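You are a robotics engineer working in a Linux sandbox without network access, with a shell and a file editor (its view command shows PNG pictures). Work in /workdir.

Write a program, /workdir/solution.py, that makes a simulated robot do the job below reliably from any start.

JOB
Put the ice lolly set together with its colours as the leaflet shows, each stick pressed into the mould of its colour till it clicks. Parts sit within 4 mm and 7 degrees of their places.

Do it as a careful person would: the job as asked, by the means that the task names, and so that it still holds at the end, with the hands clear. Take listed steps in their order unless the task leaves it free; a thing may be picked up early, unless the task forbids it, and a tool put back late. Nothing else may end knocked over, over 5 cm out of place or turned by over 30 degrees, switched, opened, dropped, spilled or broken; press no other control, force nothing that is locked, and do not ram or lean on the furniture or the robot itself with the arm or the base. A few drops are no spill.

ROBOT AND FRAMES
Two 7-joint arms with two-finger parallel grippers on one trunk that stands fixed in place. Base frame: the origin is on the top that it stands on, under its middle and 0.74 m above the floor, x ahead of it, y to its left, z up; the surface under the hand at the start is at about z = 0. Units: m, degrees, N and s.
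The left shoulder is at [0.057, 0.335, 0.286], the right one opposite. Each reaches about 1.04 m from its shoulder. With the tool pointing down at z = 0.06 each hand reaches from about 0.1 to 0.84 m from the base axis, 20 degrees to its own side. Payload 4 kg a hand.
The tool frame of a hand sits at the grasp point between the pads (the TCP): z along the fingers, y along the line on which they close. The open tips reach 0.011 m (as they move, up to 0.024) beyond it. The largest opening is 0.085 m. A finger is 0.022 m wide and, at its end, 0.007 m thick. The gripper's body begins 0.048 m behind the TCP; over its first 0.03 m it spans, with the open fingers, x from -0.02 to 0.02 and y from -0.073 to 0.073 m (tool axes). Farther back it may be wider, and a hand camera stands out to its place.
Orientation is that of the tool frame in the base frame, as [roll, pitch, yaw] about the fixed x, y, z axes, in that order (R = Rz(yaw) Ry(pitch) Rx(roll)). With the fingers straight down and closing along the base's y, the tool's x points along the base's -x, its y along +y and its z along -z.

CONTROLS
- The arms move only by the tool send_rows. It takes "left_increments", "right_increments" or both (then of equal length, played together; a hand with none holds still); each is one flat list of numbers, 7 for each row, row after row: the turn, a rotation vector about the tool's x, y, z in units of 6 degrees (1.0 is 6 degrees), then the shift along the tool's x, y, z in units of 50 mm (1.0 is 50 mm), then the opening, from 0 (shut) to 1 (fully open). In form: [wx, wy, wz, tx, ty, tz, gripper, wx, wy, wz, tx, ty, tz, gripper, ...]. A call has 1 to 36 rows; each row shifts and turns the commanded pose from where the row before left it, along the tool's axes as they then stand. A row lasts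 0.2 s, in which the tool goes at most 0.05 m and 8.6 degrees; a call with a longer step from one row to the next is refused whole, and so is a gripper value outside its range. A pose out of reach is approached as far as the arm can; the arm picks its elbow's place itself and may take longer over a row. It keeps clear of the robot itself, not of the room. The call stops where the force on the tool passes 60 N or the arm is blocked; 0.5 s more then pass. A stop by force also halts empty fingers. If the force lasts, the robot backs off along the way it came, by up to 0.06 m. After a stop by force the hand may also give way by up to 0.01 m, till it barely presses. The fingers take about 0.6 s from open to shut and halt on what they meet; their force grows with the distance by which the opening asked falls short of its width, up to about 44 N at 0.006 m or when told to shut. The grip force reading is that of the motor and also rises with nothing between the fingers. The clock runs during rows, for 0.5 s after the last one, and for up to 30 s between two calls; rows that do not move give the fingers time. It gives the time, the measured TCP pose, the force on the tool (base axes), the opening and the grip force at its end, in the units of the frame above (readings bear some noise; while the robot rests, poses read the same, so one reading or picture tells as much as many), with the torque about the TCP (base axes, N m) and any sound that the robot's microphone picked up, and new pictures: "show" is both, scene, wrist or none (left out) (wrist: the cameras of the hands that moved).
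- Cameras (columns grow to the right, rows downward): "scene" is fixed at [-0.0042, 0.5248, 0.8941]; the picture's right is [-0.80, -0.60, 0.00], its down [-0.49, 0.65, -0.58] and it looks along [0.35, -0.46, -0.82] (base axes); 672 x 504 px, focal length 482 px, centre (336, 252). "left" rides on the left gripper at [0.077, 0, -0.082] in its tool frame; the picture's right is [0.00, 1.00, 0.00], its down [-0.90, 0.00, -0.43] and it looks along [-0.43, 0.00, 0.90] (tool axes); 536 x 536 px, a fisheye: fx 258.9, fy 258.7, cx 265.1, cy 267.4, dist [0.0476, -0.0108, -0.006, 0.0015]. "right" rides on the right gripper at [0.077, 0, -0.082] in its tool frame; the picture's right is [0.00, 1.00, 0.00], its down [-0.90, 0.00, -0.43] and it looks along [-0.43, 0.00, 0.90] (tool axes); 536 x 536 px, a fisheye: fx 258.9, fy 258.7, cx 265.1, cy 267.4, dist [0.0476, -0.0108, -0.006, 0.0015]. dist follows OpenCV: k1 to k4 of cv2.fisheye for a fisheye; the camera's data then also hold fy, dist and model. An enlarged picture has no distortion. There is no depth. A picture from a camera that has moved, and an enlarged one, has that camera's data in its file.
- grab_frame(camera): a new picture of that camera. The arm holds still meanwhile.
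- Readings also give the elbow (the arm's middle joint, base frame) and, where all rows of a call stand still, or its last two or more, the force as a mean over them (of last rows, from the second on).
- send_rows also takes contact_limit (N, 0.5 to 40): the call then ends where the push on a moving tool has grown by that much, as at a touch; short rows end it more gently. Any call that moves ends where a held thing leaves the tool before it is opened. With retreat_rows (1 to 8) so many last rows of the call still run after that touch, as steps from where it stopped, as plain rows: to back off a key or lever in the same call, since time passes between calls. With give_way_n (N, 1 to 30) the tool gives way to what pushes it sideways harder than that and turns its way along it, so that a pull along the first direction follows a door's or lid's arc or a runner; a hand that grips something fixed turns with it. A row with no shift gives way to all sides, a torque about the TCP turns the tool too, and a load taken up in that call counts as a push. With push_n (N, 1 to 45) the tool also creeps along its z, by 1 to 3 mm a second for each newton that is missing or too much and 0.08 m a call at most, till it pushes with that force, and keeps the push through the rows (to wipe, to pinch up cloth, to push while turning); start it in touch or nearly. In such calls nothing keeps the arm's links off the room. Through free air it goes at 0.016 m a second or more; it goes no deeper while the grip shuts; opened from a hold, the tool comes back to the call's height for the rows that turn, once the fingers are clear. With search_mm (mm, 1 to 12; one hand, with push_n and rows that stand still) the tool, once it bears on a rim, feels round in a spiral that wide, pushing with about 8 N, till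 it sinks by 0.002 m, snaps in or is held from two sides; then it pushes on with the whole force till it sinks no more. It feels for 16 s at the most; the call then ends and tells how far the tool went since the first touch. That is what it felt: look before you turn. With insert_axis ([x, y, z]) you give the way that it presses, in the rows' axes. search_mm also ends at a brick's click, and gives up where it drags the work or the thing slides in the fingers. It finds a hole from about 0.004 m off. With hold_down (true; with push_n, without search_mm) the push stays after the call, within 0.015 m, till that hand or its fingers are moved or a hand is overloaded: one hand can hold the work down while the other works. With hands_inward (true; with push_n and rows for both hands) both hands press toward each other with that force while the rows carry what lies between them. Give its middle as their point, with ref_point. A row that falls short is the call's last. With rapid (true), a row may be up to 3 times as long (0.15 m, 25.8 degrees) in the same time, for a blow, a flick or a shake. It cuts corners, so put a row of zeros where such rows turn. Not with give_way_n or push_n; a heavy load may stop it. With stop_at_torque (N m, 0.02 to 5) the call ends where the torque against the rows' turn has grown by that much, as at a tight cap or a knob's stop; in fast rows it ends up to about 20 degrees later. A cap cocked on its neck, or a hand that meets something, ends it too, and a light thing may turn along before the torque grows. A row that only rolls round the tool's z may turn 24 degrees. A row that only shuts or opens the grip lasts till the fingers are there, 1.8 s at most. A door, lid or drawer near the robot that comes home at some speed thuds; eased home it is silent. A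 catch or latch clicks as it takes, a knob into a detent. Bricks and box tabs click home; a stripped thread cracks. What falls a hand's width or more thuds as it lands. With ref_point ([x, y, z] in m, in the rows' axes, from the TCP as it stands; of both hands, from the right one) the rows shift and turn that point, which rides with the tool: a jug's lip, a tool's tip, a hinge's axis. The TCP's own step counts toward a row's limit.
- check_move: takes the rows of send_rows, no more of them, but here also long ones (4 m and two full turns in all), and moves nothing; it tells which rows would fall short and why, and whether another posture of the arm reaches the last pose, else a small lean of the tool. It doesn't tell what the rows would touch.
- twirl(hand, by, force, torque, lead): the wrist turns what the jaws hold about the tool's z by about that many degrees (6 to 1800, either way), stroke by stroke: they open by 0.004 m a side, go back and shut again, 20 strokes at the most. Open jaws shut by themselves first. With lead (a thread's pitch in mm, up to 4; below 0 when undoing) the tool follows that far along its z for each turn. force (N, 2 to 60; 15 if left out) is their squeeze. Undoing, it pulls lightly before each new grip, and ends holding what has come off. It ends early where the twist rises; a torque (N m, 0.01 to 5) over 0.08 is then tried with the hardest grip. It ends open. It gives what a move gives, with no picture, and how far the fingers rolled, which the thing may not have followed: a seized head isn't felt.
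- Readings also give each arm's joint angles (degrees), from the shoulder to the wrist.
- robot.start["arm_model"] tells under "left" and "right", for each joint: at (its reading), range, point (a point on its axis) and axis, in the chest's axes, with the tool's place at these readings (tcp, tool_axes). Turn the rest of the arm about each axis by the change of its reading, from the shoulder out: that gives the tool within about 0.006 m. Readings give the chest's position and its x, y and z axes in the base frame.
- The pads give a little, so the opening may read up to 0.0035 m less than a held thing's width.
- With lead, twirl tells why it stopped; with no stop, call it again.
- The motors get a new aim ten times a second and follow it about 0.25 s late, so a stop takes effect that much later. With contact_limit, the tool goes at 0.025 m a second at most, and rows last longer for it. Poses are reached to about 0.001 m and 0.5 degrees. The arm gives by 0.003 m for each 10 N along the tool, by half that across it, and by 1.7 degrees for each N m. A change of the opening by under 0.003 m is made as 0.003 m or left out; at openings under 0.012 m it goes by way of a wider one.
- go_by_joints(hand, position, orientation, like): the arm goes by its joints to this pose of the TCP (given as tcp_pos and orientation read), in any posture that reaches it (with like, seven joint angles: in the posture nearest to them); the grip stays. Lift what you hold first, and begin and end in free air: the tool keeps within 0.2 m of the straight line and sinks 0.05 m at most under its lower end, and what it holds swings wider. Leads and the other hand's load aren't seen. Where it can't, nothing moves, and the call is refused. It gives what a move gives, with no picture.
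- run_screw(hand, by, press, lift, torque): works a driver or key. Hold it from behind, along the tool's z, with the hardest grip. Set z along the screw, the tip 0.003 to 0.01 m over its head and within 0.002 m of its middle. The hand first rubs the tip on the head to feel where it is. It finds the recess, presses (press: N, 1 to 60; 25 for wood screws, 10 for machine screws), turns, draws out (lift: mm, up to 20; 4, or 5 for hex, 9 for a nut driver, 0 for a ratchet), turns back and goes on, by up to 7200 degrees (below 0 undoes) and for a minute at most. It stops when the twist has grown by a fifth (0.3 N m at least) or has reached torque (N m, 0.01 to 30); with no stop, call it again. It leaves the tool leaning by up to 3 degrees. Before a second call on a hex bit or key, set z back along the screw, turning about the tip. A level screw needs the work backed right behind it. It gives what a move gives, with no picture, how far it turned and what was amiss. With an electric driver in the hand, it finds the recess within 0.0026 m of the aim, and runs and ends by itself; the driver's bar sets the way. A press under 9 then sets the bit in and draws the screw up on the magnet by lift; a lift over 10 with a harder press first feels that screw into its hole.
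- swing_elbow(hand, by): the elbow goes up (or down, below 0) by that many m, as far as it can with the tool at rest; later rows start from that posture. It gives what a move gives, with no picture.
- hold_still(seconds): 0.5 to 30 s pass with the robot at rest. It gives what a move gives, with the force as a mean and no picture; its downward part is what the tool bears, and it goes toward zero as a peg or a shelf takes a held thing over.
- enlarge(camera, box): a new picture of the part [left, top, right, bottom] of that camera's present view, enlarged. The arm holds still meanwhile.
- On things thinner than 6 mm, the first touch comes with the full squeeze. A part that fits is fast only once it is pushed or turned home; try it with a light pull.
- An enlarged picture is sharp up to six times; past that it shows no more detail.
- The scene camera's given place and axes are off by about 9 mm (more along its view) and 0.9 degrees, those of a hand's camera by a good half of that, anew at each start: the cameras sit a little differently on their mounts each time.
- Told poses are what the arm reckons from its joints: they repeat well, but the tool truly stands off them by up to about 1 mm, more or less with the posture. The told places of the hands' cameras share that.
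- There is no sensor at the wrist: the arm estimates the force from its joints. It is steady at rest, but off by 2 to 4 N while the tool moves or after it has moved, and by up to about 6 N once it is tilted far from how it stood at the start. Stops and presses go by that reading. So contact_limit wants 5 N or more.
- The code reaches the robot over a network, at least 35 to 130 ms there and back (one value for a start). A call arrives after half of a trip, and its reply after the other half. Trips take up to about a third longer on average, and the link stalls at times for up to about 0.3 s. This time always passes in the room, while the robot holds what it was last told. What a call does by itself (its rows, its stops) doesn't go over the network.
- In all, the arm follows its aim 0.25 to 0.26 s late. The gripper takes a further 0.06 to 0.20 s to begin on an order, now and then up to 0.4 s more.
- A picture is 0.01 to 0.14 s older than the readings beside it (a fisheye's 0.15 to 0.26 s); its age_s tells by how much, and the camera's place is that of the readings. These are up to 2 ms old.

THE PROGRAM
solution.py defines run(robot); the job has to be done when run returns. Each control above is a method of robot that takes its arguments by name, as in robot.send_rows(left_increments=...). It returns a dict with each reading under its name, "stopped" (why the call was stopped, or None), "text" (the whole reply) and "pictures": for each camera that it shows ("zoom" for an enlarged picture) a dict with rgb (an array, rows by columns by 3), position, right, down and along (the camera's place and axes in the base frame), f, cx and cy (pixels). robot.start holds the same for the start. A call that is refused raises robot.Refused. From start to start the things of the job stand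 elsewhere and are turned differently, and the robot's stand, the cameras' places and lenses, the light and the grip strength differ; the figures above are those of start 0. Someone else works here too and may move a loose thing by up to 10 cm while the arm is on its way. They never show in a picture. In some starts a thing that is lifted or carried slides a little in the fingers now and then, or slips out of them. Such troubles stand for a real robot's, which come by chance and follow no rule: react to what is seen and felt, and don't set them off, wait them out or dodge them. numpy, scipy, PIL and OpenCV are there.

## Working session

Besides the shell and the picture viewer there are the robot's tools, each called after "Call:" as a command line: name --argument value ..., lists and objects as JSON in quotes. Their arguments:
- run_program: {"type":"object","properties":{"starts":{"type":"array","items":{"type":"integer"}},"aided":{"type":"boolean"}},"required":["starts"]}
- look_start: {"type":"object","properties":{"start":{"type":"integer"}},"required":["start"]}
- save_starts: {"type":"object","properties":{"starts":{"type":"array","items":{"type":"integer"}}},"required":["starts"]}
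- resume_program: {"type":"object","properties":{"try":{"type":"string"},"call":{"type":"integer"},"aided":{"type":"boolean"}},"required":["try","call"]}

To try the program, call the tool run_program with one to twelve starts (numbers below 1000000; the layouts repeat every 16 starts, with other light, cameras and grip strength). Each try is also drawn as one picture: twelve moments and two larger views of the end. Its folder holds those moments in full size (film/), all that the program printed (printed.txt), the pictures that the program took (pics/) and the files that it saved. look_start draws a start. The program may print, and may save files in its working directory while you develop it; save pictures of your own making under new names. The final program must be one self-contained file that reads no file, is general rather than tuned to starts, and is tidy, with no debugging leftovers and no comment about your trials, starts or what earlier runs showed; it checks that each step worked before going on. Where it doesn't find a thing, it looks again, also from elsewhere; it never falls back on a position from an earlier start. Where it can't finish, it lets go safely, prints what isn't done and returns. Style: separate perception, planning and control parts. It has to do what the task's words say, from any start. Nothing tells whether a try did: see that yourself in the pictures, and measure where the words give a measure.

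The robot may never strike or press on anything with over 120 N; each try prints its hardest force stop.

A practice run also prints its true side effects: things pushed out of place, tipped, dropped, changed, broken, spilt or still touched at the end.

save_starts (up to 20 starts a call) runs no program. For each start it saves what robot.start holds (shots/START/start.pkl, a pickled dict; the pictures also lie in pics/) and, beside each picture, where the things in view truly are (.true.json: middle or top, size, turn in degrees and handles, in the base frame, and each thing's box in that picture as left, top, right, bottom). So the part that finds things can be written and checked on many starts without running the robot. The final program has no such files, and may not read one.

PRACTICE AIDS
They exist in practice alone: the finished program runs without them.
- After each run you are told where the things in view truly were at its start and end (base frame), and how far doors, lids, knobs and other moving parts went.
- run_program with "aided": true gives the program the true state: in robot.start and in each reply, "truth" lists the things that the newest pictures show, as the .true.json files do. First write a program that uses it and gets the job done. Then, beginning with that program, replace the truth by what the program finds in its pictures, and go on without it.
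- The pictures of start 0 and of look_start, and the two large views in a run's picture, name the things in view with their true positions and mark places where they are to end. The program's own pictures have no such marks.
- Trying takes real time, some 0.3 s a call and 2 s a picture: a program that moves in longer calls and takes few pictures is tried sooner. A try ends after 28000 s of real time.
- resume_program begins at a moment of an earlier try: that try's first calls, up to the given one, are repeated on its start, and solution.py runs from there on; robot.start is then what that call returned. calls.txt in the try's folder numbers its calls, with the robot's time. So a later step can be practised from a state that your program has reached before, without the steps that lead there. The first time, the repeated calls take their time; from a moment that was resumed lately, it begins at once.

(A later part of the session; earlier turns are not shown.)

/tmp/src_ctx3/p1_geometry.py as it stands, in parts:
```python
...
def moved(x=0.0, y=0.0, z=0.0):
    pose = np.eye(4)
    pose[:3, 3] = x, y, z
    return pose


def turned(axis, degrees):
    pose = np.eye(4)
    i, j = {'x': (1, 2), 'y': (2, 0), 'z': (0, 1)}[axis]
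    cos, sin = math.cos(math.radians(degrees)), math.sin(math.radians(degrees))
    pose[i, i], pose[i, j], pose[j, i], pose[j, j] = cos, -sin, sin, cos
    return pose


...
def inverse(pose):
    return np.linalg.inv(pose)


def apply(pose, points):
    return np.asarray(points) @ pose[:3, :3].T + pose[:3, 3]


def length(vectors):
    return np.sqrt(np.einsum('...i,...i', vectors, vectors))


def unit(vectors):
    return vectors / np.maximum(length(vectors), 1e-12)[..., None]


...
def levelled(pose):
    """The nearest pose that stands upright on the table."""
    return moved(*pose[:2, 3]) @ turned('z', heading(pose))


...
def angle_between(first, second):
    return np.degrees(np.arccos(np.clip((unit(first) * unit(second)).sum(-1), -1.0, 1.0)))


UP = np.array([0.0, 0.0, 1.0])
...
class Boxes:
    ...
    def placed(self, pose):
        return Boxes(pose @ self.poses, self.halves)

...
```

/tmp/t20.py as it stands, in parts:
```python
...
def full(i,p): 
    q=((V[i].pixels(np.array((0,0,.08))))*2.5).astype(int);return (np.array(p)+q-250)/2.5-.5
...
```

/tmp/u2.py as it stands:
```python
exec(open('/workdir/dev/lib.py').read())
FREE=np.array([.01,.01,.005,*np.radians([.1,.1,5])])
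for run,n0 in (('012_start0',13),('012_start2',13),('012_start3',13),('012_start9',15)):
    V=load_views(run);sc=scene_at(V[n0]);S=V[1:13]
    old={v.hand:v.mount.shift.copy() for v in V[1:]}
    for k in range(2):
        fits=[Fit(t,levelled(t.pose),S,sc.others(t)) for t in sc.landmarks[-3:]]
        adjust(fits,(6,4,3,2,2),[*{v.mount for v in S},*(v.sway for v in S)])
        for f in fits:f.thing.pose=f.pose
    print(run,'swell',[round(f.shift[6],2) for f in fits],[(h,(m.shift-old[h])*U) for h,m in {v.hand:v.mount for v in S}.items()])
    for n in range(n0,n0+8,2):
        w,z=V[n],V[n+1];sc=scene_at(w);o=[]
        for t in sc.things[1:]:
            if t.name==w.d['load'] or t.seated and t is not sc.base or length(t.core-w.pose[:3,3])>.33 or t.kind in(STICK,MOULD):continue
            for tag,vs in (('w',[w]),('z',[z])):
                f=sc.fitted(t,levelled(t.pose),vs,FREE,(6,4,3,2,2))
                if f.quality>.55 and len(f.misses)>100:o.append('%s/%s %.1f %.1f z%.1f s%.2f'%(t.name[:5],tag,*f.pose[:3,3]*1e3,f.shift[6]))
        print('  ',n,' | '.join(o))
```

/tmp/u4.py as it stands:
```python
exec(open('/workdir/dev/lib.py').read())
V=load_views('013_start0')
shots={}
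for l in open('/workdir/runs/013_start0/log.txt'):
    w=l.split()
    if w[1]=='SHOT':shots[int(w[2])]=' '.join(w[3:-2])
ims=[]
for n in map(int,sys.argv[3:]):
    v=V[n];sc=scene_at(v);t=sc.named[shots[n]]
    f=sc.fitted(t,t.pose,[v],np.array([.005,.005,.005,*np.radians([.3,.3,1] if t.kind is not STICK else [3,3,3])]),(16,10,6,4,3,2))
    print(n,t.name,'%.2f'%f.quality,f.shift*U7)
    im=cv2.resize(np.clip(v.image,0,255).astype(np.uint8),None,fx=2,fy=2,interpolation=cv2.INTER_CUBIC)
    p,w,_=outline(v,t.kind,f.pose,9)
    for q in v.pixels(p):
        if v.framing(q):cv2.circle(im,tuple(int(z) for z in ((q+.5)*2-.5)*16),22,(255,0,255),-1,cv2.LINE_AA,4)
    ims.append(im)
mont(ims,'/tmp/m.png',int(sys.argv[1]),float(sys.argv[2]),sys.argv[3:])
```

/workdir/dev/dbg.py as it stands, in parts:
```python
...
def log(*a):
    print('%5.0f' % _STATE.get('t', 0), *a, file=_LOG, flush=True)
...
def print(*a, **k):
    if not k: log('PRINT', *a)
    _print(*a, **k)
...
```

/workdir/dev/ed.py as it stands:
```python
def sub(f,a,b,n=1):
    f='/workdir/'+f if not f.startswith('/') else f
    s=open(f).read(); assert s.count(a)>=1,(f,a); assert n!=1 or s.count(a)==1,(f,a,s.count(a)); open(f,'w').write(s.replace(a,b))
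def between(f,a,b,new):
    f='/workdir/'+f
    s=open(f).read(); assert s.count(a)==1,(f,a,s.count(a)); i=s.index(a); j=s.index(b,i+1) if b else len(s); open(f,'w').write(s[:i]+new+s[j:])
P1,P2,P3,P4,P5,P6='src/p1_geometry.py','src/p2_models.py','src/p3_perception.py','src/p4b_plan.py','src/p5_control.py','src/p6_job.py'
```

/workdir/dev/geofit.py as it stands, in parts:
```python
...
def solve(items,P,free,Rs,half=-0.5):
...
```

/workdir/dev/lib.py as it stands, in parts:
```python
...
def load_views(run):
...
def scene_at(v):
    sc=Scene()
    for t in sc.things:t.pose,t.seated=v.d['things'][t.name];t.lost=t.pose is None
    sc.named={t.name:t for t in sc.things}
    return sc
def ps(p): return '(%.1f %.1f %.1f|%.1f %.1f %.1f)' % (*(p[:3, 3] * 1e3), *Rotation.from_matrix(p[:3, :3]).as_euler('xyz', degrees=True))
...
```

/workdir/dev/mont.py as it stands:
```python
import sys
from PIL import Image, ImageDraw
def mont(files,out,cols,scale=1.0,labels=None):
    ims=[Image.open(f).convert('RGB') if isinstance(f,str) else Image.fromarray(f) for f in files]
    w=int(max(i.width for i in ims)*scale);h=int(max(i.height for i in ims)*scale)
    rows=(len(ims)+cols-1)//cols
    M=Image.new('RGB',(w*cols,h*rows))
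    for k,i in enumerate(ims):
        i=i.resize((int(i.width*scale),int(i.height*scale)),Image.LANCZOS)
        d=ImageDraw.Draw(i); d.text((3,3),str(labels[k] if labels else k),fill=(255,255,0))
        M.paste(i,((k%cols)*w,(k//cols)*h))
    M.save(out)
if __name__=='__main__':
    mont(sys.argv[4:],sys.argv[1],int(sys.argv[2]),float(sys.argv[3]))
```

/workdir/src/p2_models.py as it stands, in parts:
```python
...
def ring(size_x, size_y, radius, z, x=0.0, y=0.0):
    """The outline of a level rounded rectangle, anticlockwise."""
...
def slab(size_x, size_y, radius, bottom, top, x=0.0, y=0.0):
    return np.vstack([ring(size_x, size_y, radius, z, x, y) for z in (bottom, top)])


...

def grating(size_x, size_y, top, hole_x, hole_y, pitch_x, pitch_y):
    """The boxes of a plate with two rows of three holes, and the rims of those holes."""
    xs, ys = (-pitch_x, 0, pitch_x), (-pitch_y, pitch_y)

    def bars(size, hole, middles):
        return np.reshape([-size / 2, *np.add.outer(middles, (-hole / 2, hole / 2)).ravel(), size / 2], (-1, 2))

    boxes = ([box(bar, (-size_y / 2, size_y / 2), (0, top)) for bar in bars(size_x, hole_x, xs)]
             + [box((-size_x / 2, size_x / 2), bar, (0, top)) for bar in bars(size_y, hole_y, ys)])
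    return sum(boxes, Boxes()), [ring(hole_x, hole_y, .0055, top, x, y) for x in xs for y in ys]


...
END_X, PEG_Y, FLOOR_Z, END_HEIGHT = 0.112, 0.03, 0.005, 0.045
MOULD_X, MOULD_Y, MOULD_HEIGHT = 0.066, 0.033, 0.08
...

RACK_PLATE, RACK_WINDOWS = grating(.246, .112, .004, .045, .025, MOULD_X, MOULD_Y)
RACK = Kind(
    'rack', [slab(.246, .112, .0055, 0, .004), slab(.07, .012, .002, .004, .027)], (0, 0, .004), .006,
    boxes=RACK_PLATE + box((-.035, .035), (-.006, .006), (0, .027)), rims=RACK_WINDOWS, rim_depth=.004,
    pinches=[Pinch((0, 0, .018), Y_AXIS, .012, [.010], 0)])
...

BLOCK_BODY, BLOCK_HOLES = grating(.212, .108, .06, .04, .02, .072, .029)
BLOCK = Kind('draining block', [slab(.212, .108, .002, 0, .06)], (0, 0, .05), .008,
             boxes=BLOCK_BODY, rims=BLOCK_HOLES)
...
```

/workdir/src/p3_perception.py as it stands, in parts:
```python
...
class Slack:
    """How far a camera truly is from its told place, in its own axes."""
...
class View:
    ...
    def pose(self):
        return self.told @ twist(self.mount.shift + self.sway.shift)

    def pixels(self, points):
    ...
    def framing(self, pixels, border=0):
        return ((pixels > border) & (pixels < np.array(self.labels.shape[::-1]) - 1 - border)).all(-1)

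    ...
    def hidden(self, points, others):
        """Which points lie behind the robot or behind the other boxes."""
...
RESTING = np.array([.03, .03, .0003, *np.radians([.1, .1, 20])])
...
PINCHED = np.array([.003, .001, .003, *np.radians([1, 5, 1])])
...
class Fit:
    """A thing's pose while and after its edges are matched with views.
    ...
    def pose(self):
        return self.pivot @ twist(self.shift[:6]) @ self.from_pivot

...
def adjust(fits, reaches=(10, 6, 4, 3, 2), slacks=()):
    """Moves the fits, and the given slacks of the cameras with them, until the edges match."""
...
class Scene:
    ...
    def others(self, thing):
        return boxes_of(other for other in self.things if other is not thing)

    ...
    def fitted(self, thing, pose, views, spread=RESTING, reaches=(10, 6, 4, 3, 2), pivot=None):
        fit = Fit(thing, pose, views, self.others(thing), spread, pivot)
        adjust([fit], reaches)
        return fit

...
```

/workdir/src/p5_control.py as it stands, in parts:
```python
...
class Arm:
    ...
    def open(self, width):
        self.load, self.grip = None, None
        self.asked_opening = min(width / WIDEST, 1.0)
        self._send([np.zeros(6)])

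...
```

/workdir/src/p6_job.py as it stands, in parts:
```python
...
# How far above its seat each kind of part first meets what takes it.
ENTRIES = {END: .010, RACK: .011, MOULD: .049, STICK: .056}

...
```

View /tmp/m.png

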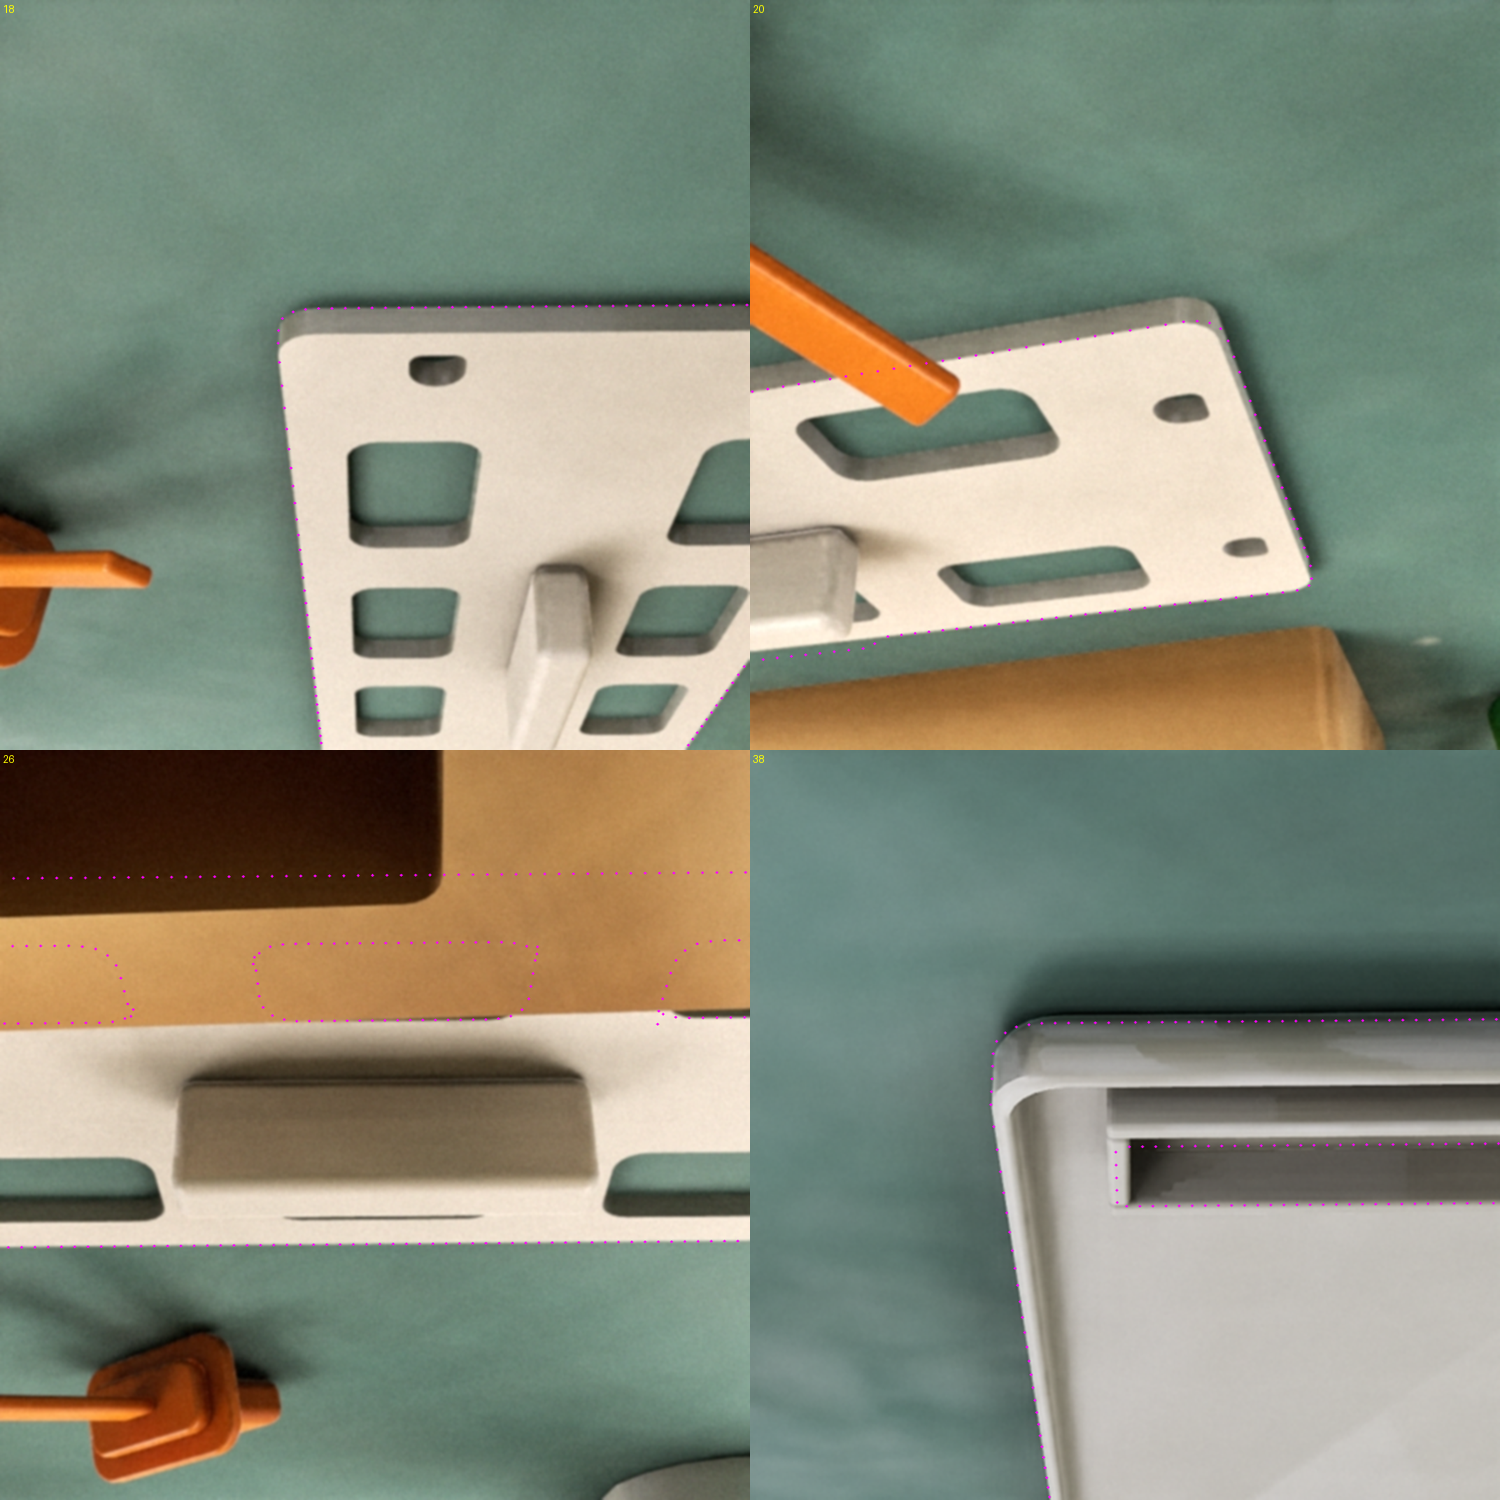

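```bash
cd /workdir; cat > dev/dimfit.py <<'E'
exec(open('/workdir/dev/lib.py').read())
from scipy.optimize import least_squares
V=load_views('013_start0');shots={}
for l in open('/workdir/runs/013_start0/log.txt'):
    w=l.split()
    if w[1]=='SHOT':shots[int(w[2])]=' '.join(w[3:-2])
def rr(sx,sy,r,z,x=0,y=0,n=10):
    t=np.linspace(-.9,.9,n);a=np.radians([20,45,70]);P=[];N=[]
    for k in range(4):
        R=turned('z',90*k)[:3,:3];hx,hy=(sx/2,sy/2) if k%2==0 else (sy/2,sx/2)
        p=np.vstack([np.c_[t*0+hx,t*(hy-r),t*0],np.c_[hx-r+r*np.cos(a),hy-r+r*np.sin(a),a*0]]);nn=np.vstack([np.c_[t*0+1,t*0,t*0],np.c_[np.cos(a),np.sin(a),a*0]])
        P.append(p@R.T);N.append(nn@R.T)
    return (np.vstack(P)+[x,y,z])/1e3,np.vstack(N)
# rule: 0 always, 1 only where outward normal faces eye, -1 only where it faces away
def rack(p):
    L=[(*rr(p['L'],p['W'],p['r'],p['t'],n=30),0),(*rr(p['L'],p['W'],p['r'],0,n=30),1)]
    for x in(-1,0,1):
        for y in(-1,1):L+=[(*rr(p['wx'],p['wy'],p['wr'],p['t'],x*p['px'],y*p['py']),0),(*rr(p['wx'],p['wy'],p['wr'],0,x*p['px'],y*p['py']),-1)]
    return L
def block(p):
    L=[(*rr(p['L'],p['W'],p['r'],p['t'],n=30),-1),(*rr(p['L'],p['W'],p['r'],0,n=30),1)]
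    for x in(-1,0,1):
        for y in(-1,1):L+=[(*rr(p['wx'],p['wy'],p['wr'],p['t'],x*p['px'],y*p['py']),0)]
    return L
def base(p):
    L=[(*rr(p['L'],p['W'],p['r'],p['t'],n=30),-1),(*rr(p['L'],p['W'],p['r'],0,n=30),1),(*rr(p['L']-2*p['w'],p['W']-2*p['w'],p['r']-p['w'],p['t'],n=30),1)]
    for x in(-1,1):L+=[(*rr(p['sx'],p['sy'],.1,p['sz'],x*p['px']),1),(*rr(p['sx']+2*p['sw'],p['sy']+2*p['sw'],1,p['sz'],x*p['px']),-1)]
    return L
def mould(p):
    return [(*rr(p['L'],p['W'],p['r'],p['t']),-1),(*rr(p['L']-2*p['w'],p['W']-2*p['w'],p['r']-p['w'],p['t']),0),(*rr(p['bL'],p['bW'],p['br'],0),1)]
def end(p):
    return [(*rr(p['L'],p['W'],1,p['t']),-1),(*rr(p['L'],p['W'],1,0),1)]
M={'rack':(rack,dict(L=246,W=112,r=5.5,t=5,wx=45,wy=25,wr=5.5,px=66,py=33),('L',)),
   'draining block':(block,dict(L=212,W=108,r=2,t=62,wx=40,wy=20,wr=3,px=72,py=29),()),
   'base':(base,dict(L=262,W=128,r=7,t=10,w=3,sx=17.2,sy=91.2,sz=15,sw=3,px=112),()),
   'green mould':(mould,dict(L=46,W=26,r=7,t=80,w=2,bL=38,bW=18,br=6),()),'first end':(end,dict(L=16,W=90,t=45),())}
sc=scene_at(V[14]);names=list(M)
views=[v for v in V[1:] if v.distortion is None or v.no>12]
obs=[(v,nm) for v in views for nm in names if angle_between(sc.named[nm].core-v.pose[:3,3],v.pose[:3,2])<40 and length(sc.named[nm].core-v.pose[:3,3])<.42]
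keys=[(nm,k) for nm in names for k in M[nm][1]];sw=sorted({v.no-(v.distortion is None) for v,_ in obs})
x0=np.zeros(len(keys)+3*len(names)+12+6*len(sw));sig=np.r_[[2.]*len(keys),np.tile([.01,.01,.03],len(names)),np.tile(Slack(.003,.3).spread,2),np.tile(Slack(.0007,.08).spread,len(sw))]
def state(x):
    x=x*sig;P={nm:dict(M[nm][1]) for nm in names}
    for (nm,k),d in zip(keys,x):P[nm][k]+=d
    o=len(keys);pts={}
    for i,nm in enumerate(names):
        T=levelled(sc.named[nm].pose)@moved(*x[o+3*i:o+3*i+2])@turned('z',57.3*x[o+3*i+2]);L=M[nm][0](P[nm])
        pts[nm]=(apply(T,np.vstack([l[0] for l in L])),np.vstack([l[1] for l in L])@T[:3,:3].T,np.concatenate([np.full(len(l[0]),l[2]) for l in L]),T)
    o+=3*len(names)
    for v in views:
        n=v.no-(v.distortion is None)
        if n in sw:v.sway.shift=x[o+6*(v.hand=='right'):][:6]+x[o+12+6*sw.index(n):][:6]
    return P,pts
x=x0
for reach in (5,3,2,1.5):
    P,pts=state(x);tg=[]
    for v,nm in obs:
        p,n,rule,T=pts[nm];face=(n*unit(v.pose[:3,3]-p)).sum(1);px=v.pixels(p)
        ok=((rule==0)|(rule*face>.08))&v.framing(px,8)&~v.hidden(p,sc.others(sc.named[nm])+sc.named[nm].kind.solid.placed(T@moved(z=-.002)))&(angle_between(p-v.pose[:3,3],v.pose[:3,2])<50)
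        if ok.sum()<5:continue
        i=np.flatnonzero(ok);d=unit(v.pixels(p[i]+1e-4*np.cross(UP,n[i]))-px[i]);nr=d[:,::-1]*[1,-1];R=reach*v.grain**1.5
        st=np.arange(-R-1,R+1.1,.5);g=(px[i][:,None]+nr[:,None]*st[:,None]).astype(np.float32);sh=cv2.remap(v.image,g,None,cv2.INTER_CUBIC);sl=length(sh[:,2:]-sh[:,:-2])
        b,h,a=sl[:,:-2],sl[:,1:-1],sl[:,2:];m=h*(h>=b)*(h>=a)*(h>6)*np.exp(-.5*(st[2:-2]/R)**2);k=np.arange(len(i)),m.argmax(1)
        off=st[2:-2][k[1]]+.25*np.clip((b[k]-a[k])/np.minimum(b[k]-2*h[k]+a[k],-1e-6),-2,2);good=m[k]>0
        tg.append((v,nm,i[good],nr[good],(px[i]+nr*off[:,None])[good]))
    def res(x):
        P,pts=state(x);return np.concatenate([((v.pixels(pts[nm][0][i])-t)*nr).sum(1)/v.grain/.5 for v,nm,i,nr,t in tg])
    for it in range(2):
        r=res(x);J=np.stack([(res(x+1e-3*e)-r)/1e-3 for e in np.eye(len(x))],1);dx=0*x
        for _ in range(6):
            w=.25/(1+(r+J@dx)**2);dx=-np.linalg.solve((J.T*w)@J+np.eye(len(x)),(J.T*w)@r+x)
        x=x+dx
    print(reach,len(r),np.median(np.abs(res(x))))
P,pts=state(x)
for nm in names:print(nm,{k:round(float(v),2) for k,v in P[nm].items()},ps(pts[nm][3]))
o=len(keys)+3*len(names);print((x*sig)[o:o+12].reshape(2,6)*U,'sway rms',np.sqrt((((x*sig)[o+12:].reshape(-1,6)*U)**2).mean(0)).round(2).tolist())
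E
time OMP_NUM_THREADS=2 python dev/dimfit.py
```

```text
5 22012 0.5509421497481253
3 21610 0.4811360975706239
2 21210 0.4570616380821209
1.5 21027 0.4511138409678443
rack {'L': 247.64, 'W': 112.92, 'r': 6.55, 't': 0.04, 'wx': 44.88, 'wy': 24.98, 'wr': 6.17, 'px': 66.24, 'py': 33.13} (319.4 -218.5 0.0|0.0 0.0 88.0)
draining block {'L': 213.51, 'W': 108.88, 'r': 6.04, 't': 57.2, 'wx': 40.75, 'wy': 20.62, 'wr': 3.17, 'px': 72.41, 'py': 29.15} (470.2 -205.6 0.0|0.0 0.0 89.9)
base {'L': 262.24, 'W': 127.39, 'r': 8.76, 't': 9.87, 'w': 1.89, 'sx': 18.28, 'sy': 92.89, 'sz': 12.94, 'sw': 2.12, 'px': 112.46} (320.7 125.4 0.0|0.0 0.0 75.0)
green mould {'L': 42.85, 'W': 22.63, 'r': 6.24, 't': 79.56, 'w': -0.01, 'bL': 35.38, 'bW': 15.72, 'br': 6.49} (537.1 266.5 0.0|0.0 0.0 -166.9)
first end {'L': 15.36, 'W': 89.82, 't': 45.07} (470.9 186.4 0.0|0.0 0.0 16.0)
[[-0.6 -0.7 -1.1 -0.2  0.1  0. ]
 [-0.3 -3.6  0.2 -0.2  0.1 -0.2]] sway rms [0.43, 0.57, 0.6, 0.04, 0.05, 0.05]
real	0m43.806s
user	0m46.333s
sys	0m1.045s
```

```bash
cd /workdir; cat > /tmp/u5.py <<'E'
exec(open('/workdir/dev/lib.py').read())
V=load_views('013_start0')
def prof(n,name,p0,p1,show=True):
    v=V[n];T=levelled(scene_at(v).named[name].pose);s=np.linspace(0,1,400)[:,None];P=np.array(p0)*(1-s)+np.array(p1)*s
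    d=np.array(p1,float)-p0;k=np.abs(d).argmax();al=np.eye(3)[0 if abs(p0[1])>abs(p0[0])*.6 and k!=0 else 1]
    im=np.mean([cv2.remap(v.image,v.pixels(apply(T,(P+o*al)/1e3))[None].astype(np.float32),None,cv2.INTER_CUBIC)[0] for o in np.linspace(-3,3,9)],0)
    g=length(np.gradient(im,axis=0))*400/length(d);pk=[i for i in range(1,399) if g[i]>g[i-1] and g[i]>=g[i+1] and g[i]>18]
    print(n,name,'xyz'[k],' '.join('%.1f(%.0f)'%(P[i,k],g[i]*np.sign(np.gradient(im.sum(1))[i])) for i in pk))
for n,sg in ((14,1),(18,1),(24,1),(28,1)):
    v=V[n];e=apply(inverse(scene_at(v).rack.pose),v.pose[:3,3])
    if e[0]>0 and n<22:prof(n,'rack',(123,25,-4),(123,25,10))
for n in (16,20):
    v=V[n];e=apply(inverse(scene_at(v).rack.pose),v.pose[:3,3])
    if e[1]>0:prof(n,'rack',(100,56,-4),(100,56,10))
for n in (34,36,38):
    v=V[n];e=apply(inverse(scene_at(v).base.pose),v.pose[:3,3]);print(e*1e3)
    if e[0]>.2:prof(n,'base',(131,35,-4),(131,35,18))
    if e[1]>.15:prof(n,'base',(100,64,-4),(100,64,18))
for n in (42,44,46,48):
    v=V[n];e=apply(inverse(scene_at(v).block.pose),v.pose[:3,3]);print(e*1e3)
    if e[0]>.15:prof(n,'draining block',(106,25,-6),(106,25,70))
    if e[1]>.12:prof(n,'draining block',(70,54,-6),(70,54,70))
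E
OMP_NUM_THREADS=1 python /tmp/u5.py;  OMP_NUM_THREADS=1 python /tmp/u4.py 3 0.5 46 48 50 40 64 70
```

```text
18 rack z -3.5(-25) -3.3(-30) -3.0(-39) -2.7(-45) -2.4(-47) -2.1(-52) -1.9(-52) -1.6(-44) -1.3(-35) -1.1(-28) -0.7(-28) -0.5(26) -0.2(159) 0.0(230) 0.3(147) 0.8(-30) 4.6(125) 4.9(251) 5.1(230) 5.4(84) 8.8(-22) 9.1(-77) 9.2(-68) 9.3(-100) 9.6(-74) 9.8(-39)
20 rack z 0.8(20) 1.2(28) 1.4(35) 1.5(33) 1.7(44) 1.9(48) 2.2(48) 2.4(45) 2.7(42) 2.9(45) 3.2(44) 3.4(51) 3.6(45) 3.9(44) 4.0(35) 4.1(38) 4.4(42) 4.6(40) 4.9(38) 5.1(40) 5.4(42) 5.6(47) 5.9(40) 6.0(22)
[-68.4  47.3 128.5]
[ 111.5 -136.7  128.1]
[295.2  43.7 128.2]
38 base z -1.0(-22) -0.8(-39) -0.6(-39) -0.4(-31) -0.1(-65) 0.1(-94) 0.6(168) 1.1(-32) 1.5(54) 1.7(94) 2.0(107) 2.2(85) 2.4(51) 2.7(31) 2.8(18) 3.2(22) 3.3(33) 5.4(25) 5.6(31) 5.8(24) 7.0(41) 7.9(30) 8.1(34) 8.3(29) 8.6(30) 8.7(28) 9.0(20) 9.7(24) 9.9(35) 10.1(35) 10.3(40) 10.6(49) 10.8(50) 11.0(44) 11.2(49) 11.4(55) 11.7(53) 12.3(-657) 12.9(36) 13.6(24) 13.9(44) 14.0(55) 14.3(44) 14.5(32) 14.7(37) 14.9(31) 15.1(26) 15.4(21) 16.0(26) 16.2(37) 16.4(36) 17.2(18) 17.5(33) 17.9(176)
[-107.5   34.8  158.7]
[  80.3 -152.5  158.7]
[267.8  36.  159.7]
46 draining block z -0.3(76) 61.4(77) 69.0(-337)
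[ 79.3 223.2 159. ]
48 draining block z -1.4(33) -1.0(35) 60.9(62) 68.7(-260)
46 draining block 0.90 [-0.2  0.4  0.2 -0.   0.  -0.3 -0. ]
48 draining block 0.86 [-2.4 -1.4  1.1  0.2  0.1  0.3  0. ]
50 draining block 0.88 [-0.6 -0.7  1.2 -0.   0.1  0.  -0.8]
40 base 0.92 [ 1.4 -1.5  4.2  0.2 -0.3  0.  -0. ]
64 green mould 0.84 [ 1.4 -1.8 -1.5 -0.5 -0.1 -0.   0.2]
70 green mould 0.80 [ 0.6  0.8 -0.4 -0.1  0.1  0.5 -0.5]
```

View /tmp/m.png

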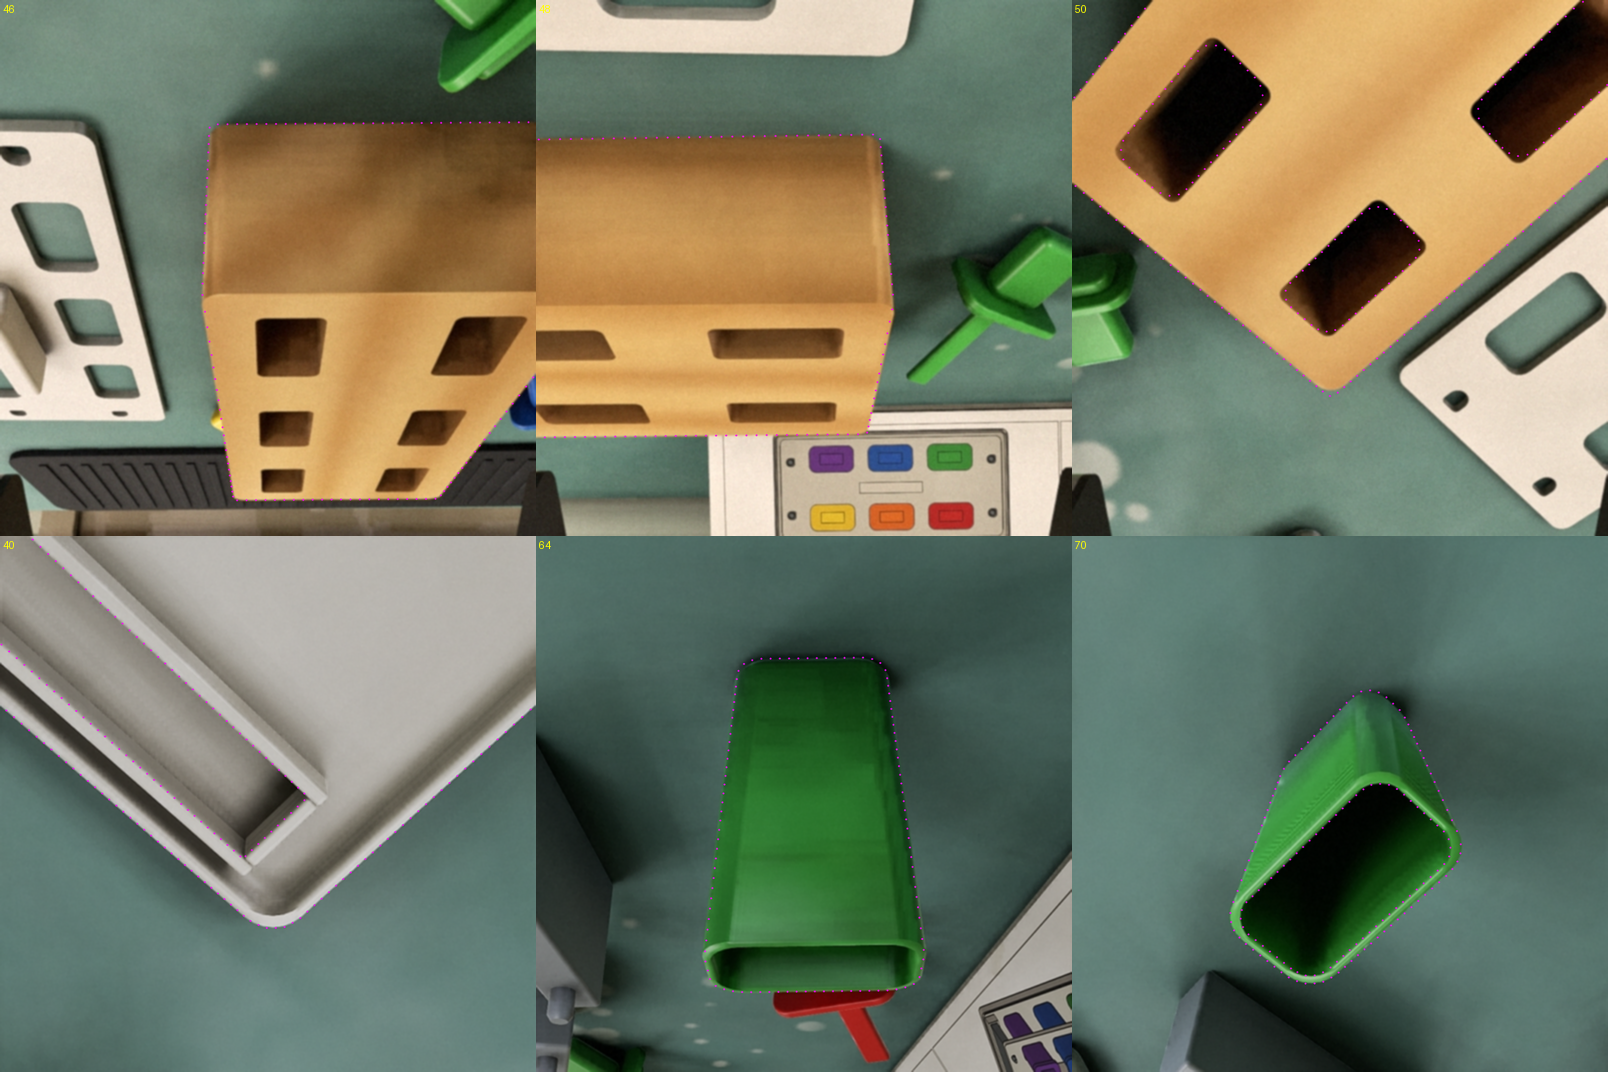

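```bash
cd /workdir; python - <<'E'
exec(open('/workdir/dev/ed.py').read())
sub(P2,"def grating(size_x, size_y, top, hole_x, hole_y, pitch_x, pitch_y):","def grating(size_x, size_y, top, hole_x, hole_y, radius, pitch_x, pitch_y):")
sub(P2,"[ring(hole_x, hole_y, .0055, top, x, y)","[ring(hole_x, hole_y, radius, top, x, y)")
sub(P2,"grating(.246, .112, .004, .045, .025, MOULD_X","grating(.246, .112, .005, .045, .025, .006, MOULD_X")
sub(P2,"[slab(.246, .112, .0055, 0, .004), slab(.07, .012, .002, .004, .027)], (0, 0, .004)","[slab(.246, .112, .006, 0, .005), slab(.07, .012, .002, .005, .0265)], (0, 0, .004)")
sub(P2,"rim_depth=.004","rim_depth=.005")
sub(P2,"grating(.212, .108, .06, .04, .02, .072, .029)","grating(.212, .108, .062, .04, .02, .003, .072, .029)")
sub(P2,"[slab(.212, .108, .002, 0, .06)]","[slab(.212, .108, .004, 0, .062)]")
sub(P6,"MOULD: .049","MOULD: .050")
E
OMP_NUM_THREADS=1 python /tmp/u2.py
```

```text
012_start0 swell [np.float64(0.06), np.float64(-0.02), np.float64(0.22)] [('left', array([-0.3,  0.7, -1.7, -0. ,  0. ,  0. ])), ('right', array([ 0. ,  0.7, -1.6, -0. ,  0. ,  0. ]))]
   13 base/w 318.9 125.9 z-0.5 s0.22 | first/z 471.1 184.0 z-1.0 s0.45
   15 base/w 319.5 125.1 z-0.3 s-0.04 | first/w 471.0 184.2 z1.0 s-0.21 | first/z 470.9 183.8 z0.0 s0.45
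   17 base/w 321.2 125.1 z-0.6 s0.31
   19 base/w 322.1 125.0 z-0.8 s0.41
012_start2 swell [np.float64(-0.03), np.float64(-0.24), np.float64(0.14)] [('left', array([-0.1,  0.5, -1. , -0. ,  0. , -0. ])), ('right', array([ 0. ,  0.3, -1. , -0. ,  0. , -0. ]))]
   13 secon/w 339.4 325.4 z-1.5 s-0.22 | secon/z 339.7 326.1 z-1.3 s0.30
   15 secon/w 338.9 325.4 z-1.1 s-0.22 | secon/z 339.5 325.7 z-0.6 s0.11
   17 base/w 311.1 19.5 z-0.6 s0.28
   19 base/w 310.7 19.8 z-0.6 s0.25
012_start3 swell [np.float64(0.11), np.float64(-0.1), np.float64(0.32)] [('left', array([-0.2,  1.3, -2.1,  0. ,  0. , -0. ])), ('right', array([ 0.1,  0.7, -1.8, -0. ,  0. , -0. ]))]
   13 first/w 467.6 205.2 z0.6 s-0.31 | first/z 467.1 204.5 z-0.8 s0.27
   15 first/w 467.6 205.2 z0.1 s-0.26 | first/z 467.3 204.4 z-0.9 s0.32
   17 base/w 318.1 90.9 z0.0 s0.27
   19 base/w 318.1 90.2 z-0.3 s0.28
012_start9 swell [np.float64(0.1), np.float64(-0.12), np.float64(0.2)] [('left', array([ 1.5, -0.4,  0.6,  0.1,  0.1, -0.6])), ('right', array([ 0. ,  0.6, -1.7, -0. ,  0. , -0. ]))]
   15 drain/w 417.8 -154.5 z-1.6 s-0.16 | base/w 273.0 107.4 z1.5 s0.02 | first/w 413.0 82.9 z-1.2 s-0.09 | first/z 413.1 83.3 z-0.2 s0.27 | secon/w 475.6 26.7 z-0.7 s-0.25
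   17 base/w 273.2 107.9 z1.7 s0.03 | first/w 413.2 83.2 z-0.5 s-0.04 | first/z 413.0 83.0 z0.3 s0.16 | secon/w 475.6 27.1 z0.1 s-0.27
   19 base/w 271.7 106.8 z-0.8 s0.38
   21 base/w 272.0 106.2 z-0.9 s0.42
```

```bash
cd /workdir; cat >> dev/lib.py <<'E'
def recal(V,n0=13):
    sc=scene_at(V[n0]);S=V[1:13]
    for k in range(2):
        fits=[Fit(t,levelled(t.pose),S,sc.others(t)) for t in sc.landmarks[-3:]]
        adjust(fits,(6,4,3,2,2),[*{v.mount for v in S},*(v.sway for v in S)])
        for f in fits:f.thing.pose=f.pose
E
cat > /tmp/u6.py <<'E'
exec(open('/workdir/dev/lib.py').read())
for run in ('012_start0','012_start2','012_start3','012_start9'):
    V=load_views(run);recal(V,15);print(run);k=0
    for z in V[14:]:
        if z.distortion is not None or not z.d['load']:continue
        k+=1
        if k>6:break
        w=V[z.no-1];sc=scene_at(w);t=sc.named[w.d['load']]
        f=sc.fitted(t,t.pose,[w,z],PINCHED,(5,4,3,2,2),w.tool);g=sc.fitted(t,t.pose,[z],PINCHED,(5,4,3,2,2),w.tool)
        b=sc.fitted(sc.base,sc.base.pose,[w,z],RESTING,(10,6,4,3,2));bz=sc.fitted(sc.base,b.pose,[z],RESTING,(4,3,2))
        seat=min((b.pose@moved(x,0,.005) for x in(-END_X,END_X)),key=lambda p:length(p[:3,3]-t.core));
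        print(' ',z.no,'h%3.0f'%(t.pose[2,3]*1e3),'q%.2f f%.2f'%(f.quality,f.firmness),f.shift*U7,'z:',g.shift*U7,'| base q%.2f f%.2f'%(b.quality,b.firmness),ps(b.pose)[:18],ps(bz.pose)[:18])
E
OMP_NUM_THREADS=1 python /tmp/u6.py
```

```text
012_start0
  18 h124 q0.87 f0.91 [ 0.5 -1.  -0.7 -0.5 -0.1 -0.3 -0.1] z: [ 0.5 -1.  -0.8 -0.5 -0.1 -0.3 -0.1] | base q0.94 f0.99 (321.1 125.2 -0.2| (321.3 125.2 -0.2|
  20 h 29 q0.84 f0.89 [ 0.6 -0.8 -0.5 -0.2 -0.1 -0.3 -0.2] z: [ 0.5 -0.8 -0.4 -0.2 -0.2 -0.3 -0.1] | base q0.89 f0.90 (321.8 125.4 -0.1| (320.9 125.6 -0.2|
  22 h125 q0.85 f0.87 [-0.2 -1.2 -0.2 -0.2  0.7 -0.2 -0.2] z: [-0.2 -1.1 -0.2 -0.2  0.6 -0.2 -0.1] | base q0.93 f0.98 (320.7 124.3 -0.1| (321.1 124.3 -0.1|
  24 h 29 q0.68 f0.67 [ 0.1 -0.7 -0.7  1.9  0.8  0.7  0. ] z: [ 0.1 -0.7 -0.8  1.6  0.8  0.8  0.1] | base q0.85 f0.77 (321.7 124.3 -0.2| (320.6 124.6 -0.2|
  32 h125 q0.83 f0.86 [ 0.6  0.   0.1  0.1 -0.2  0.1 -0.3] z: [ 0.1  0.1  0.2  0.1  0.4  0.1 -0.1] | base q0.92 f0.96 (321.1 123.5 -0.0| (321.3 123.6 -0.0|
  34 h 30 q0.87 f0.93 [ 0.3 -0.3 -0.2  0.1 -0.  -0.  -0.3] z: [ 0.2 -0.3  0.1  0.2 -0.1  0.  -0.1] | base q0.88 f0.89 (322.4 123.1 0.3|0 (322.4 123.0 0.2|0
012_start2
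  18 h125 q0.85 f0.90 [-0.6  1.4 -1.   0.4  0.7 -0.4 -0.1] z: [-0.6  1.4 -0.9  0.4  0.6 -0.3 -0. ] | base q0.93 f1.00 (311.2 19.5 -0.4|0 (311.2 19.5 -0.3|0
  20 h 29 q0.82 f0.86 [-0.   1.  -1.9  1.2  1.4 -0.1  0. ] z: [-0.1  1.  -2.   0.9  1.6 -0.1 -0.1] | base q0.93 f0.97 (310.8 19.7 -0.4|- (311.2 19.6 -0.4|-
  22 h125 q0.85 f0.89 [-1.1  1.6 -0.7  0.   1.5 -0.   0.1] z: [-1.2  1.6 -0.8  0.   1.6 -0.1  0.1] | base q0.93 f1.00 (311.8 20.1 -0.3|- (311.8 20.0 -0.3|-
  24 h 29 q0.81 f0.86 [ 0.6  1.4 -1.5  0.7  1.2  0.2 -0.2] z: [ 1.4  1.4 -1.3  0.4 -0.   0.1 -0.1] | base q0.93 f0.99 (311.6 20.1 -0.6|- (311.9 20.0 -0.6|-
  26 h125 q0.83 f0.86 [-1.1  1.5 -0.8  0.1  1.8 -0.   0.2] z: [-1.1  1.5 -0.8  0.1  1.8 -0.   0.2] | base q0.93 f1.00 (311.9 20.4 -0.3|- (312.1 20.2 -0.3|-
  28 h 29 q0.82 f0.86 [-0.   1.6 -1.   0.6  1.4  0.1  0. ] z: [ 0.3  1.5 -0.8  0.5  0.8 -0.   0.2] | base q0.93 f0.95 (312.1 20.3 -0.6|- (312.5 20.3 -0.6|-
012_start3
  18 h126 q0.82 f0.84 [-0.6 -0.  -1.   0.3 -0.5 -0.5 -0.3] z: [-0.6 -0.  -0.8  0.3 -0.5 -0.5 -0.1] | base q0.94 f1.00 (318.2 90.8 -0.2|0 (318.6 90.7 -0.2|0
  20 h 29 q0.83 f0.85 [-0.9  0.3 -1.1 -0.1 -0.5 -0.4 -0.2] z: [-0.9  0.3 -1.1 -0.1 -0.5 -0.4 -0.2] | base q0.91 f0.94 (318.2 90.2 -0.2|- (318.7 90.2 -0.2|-
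012_start9
  20 h124 q0.84 f0.87 [ 0.3 -0.1 -1.1  0.7 -0.6  0.7 -0.3] z: [ 0.3 -0.1 -1.   0.7 -0.6  0.7 -0.2] | base q0.92 f0.95 (272.0 106.5 -0.2| (272.4 106.1 -0.2|
  22 h 29 q0.82 f0.83 [ 0.2  0.2 -0.8  0.5  0.4  0.5 -0.3] z: [ 0.   0.1 -0.5  0.5  0.4  0.6 -0. ] | base q0.90 f0.94 (272.4 106.2 -0.3| (273.2 106.0 -0.4|
```

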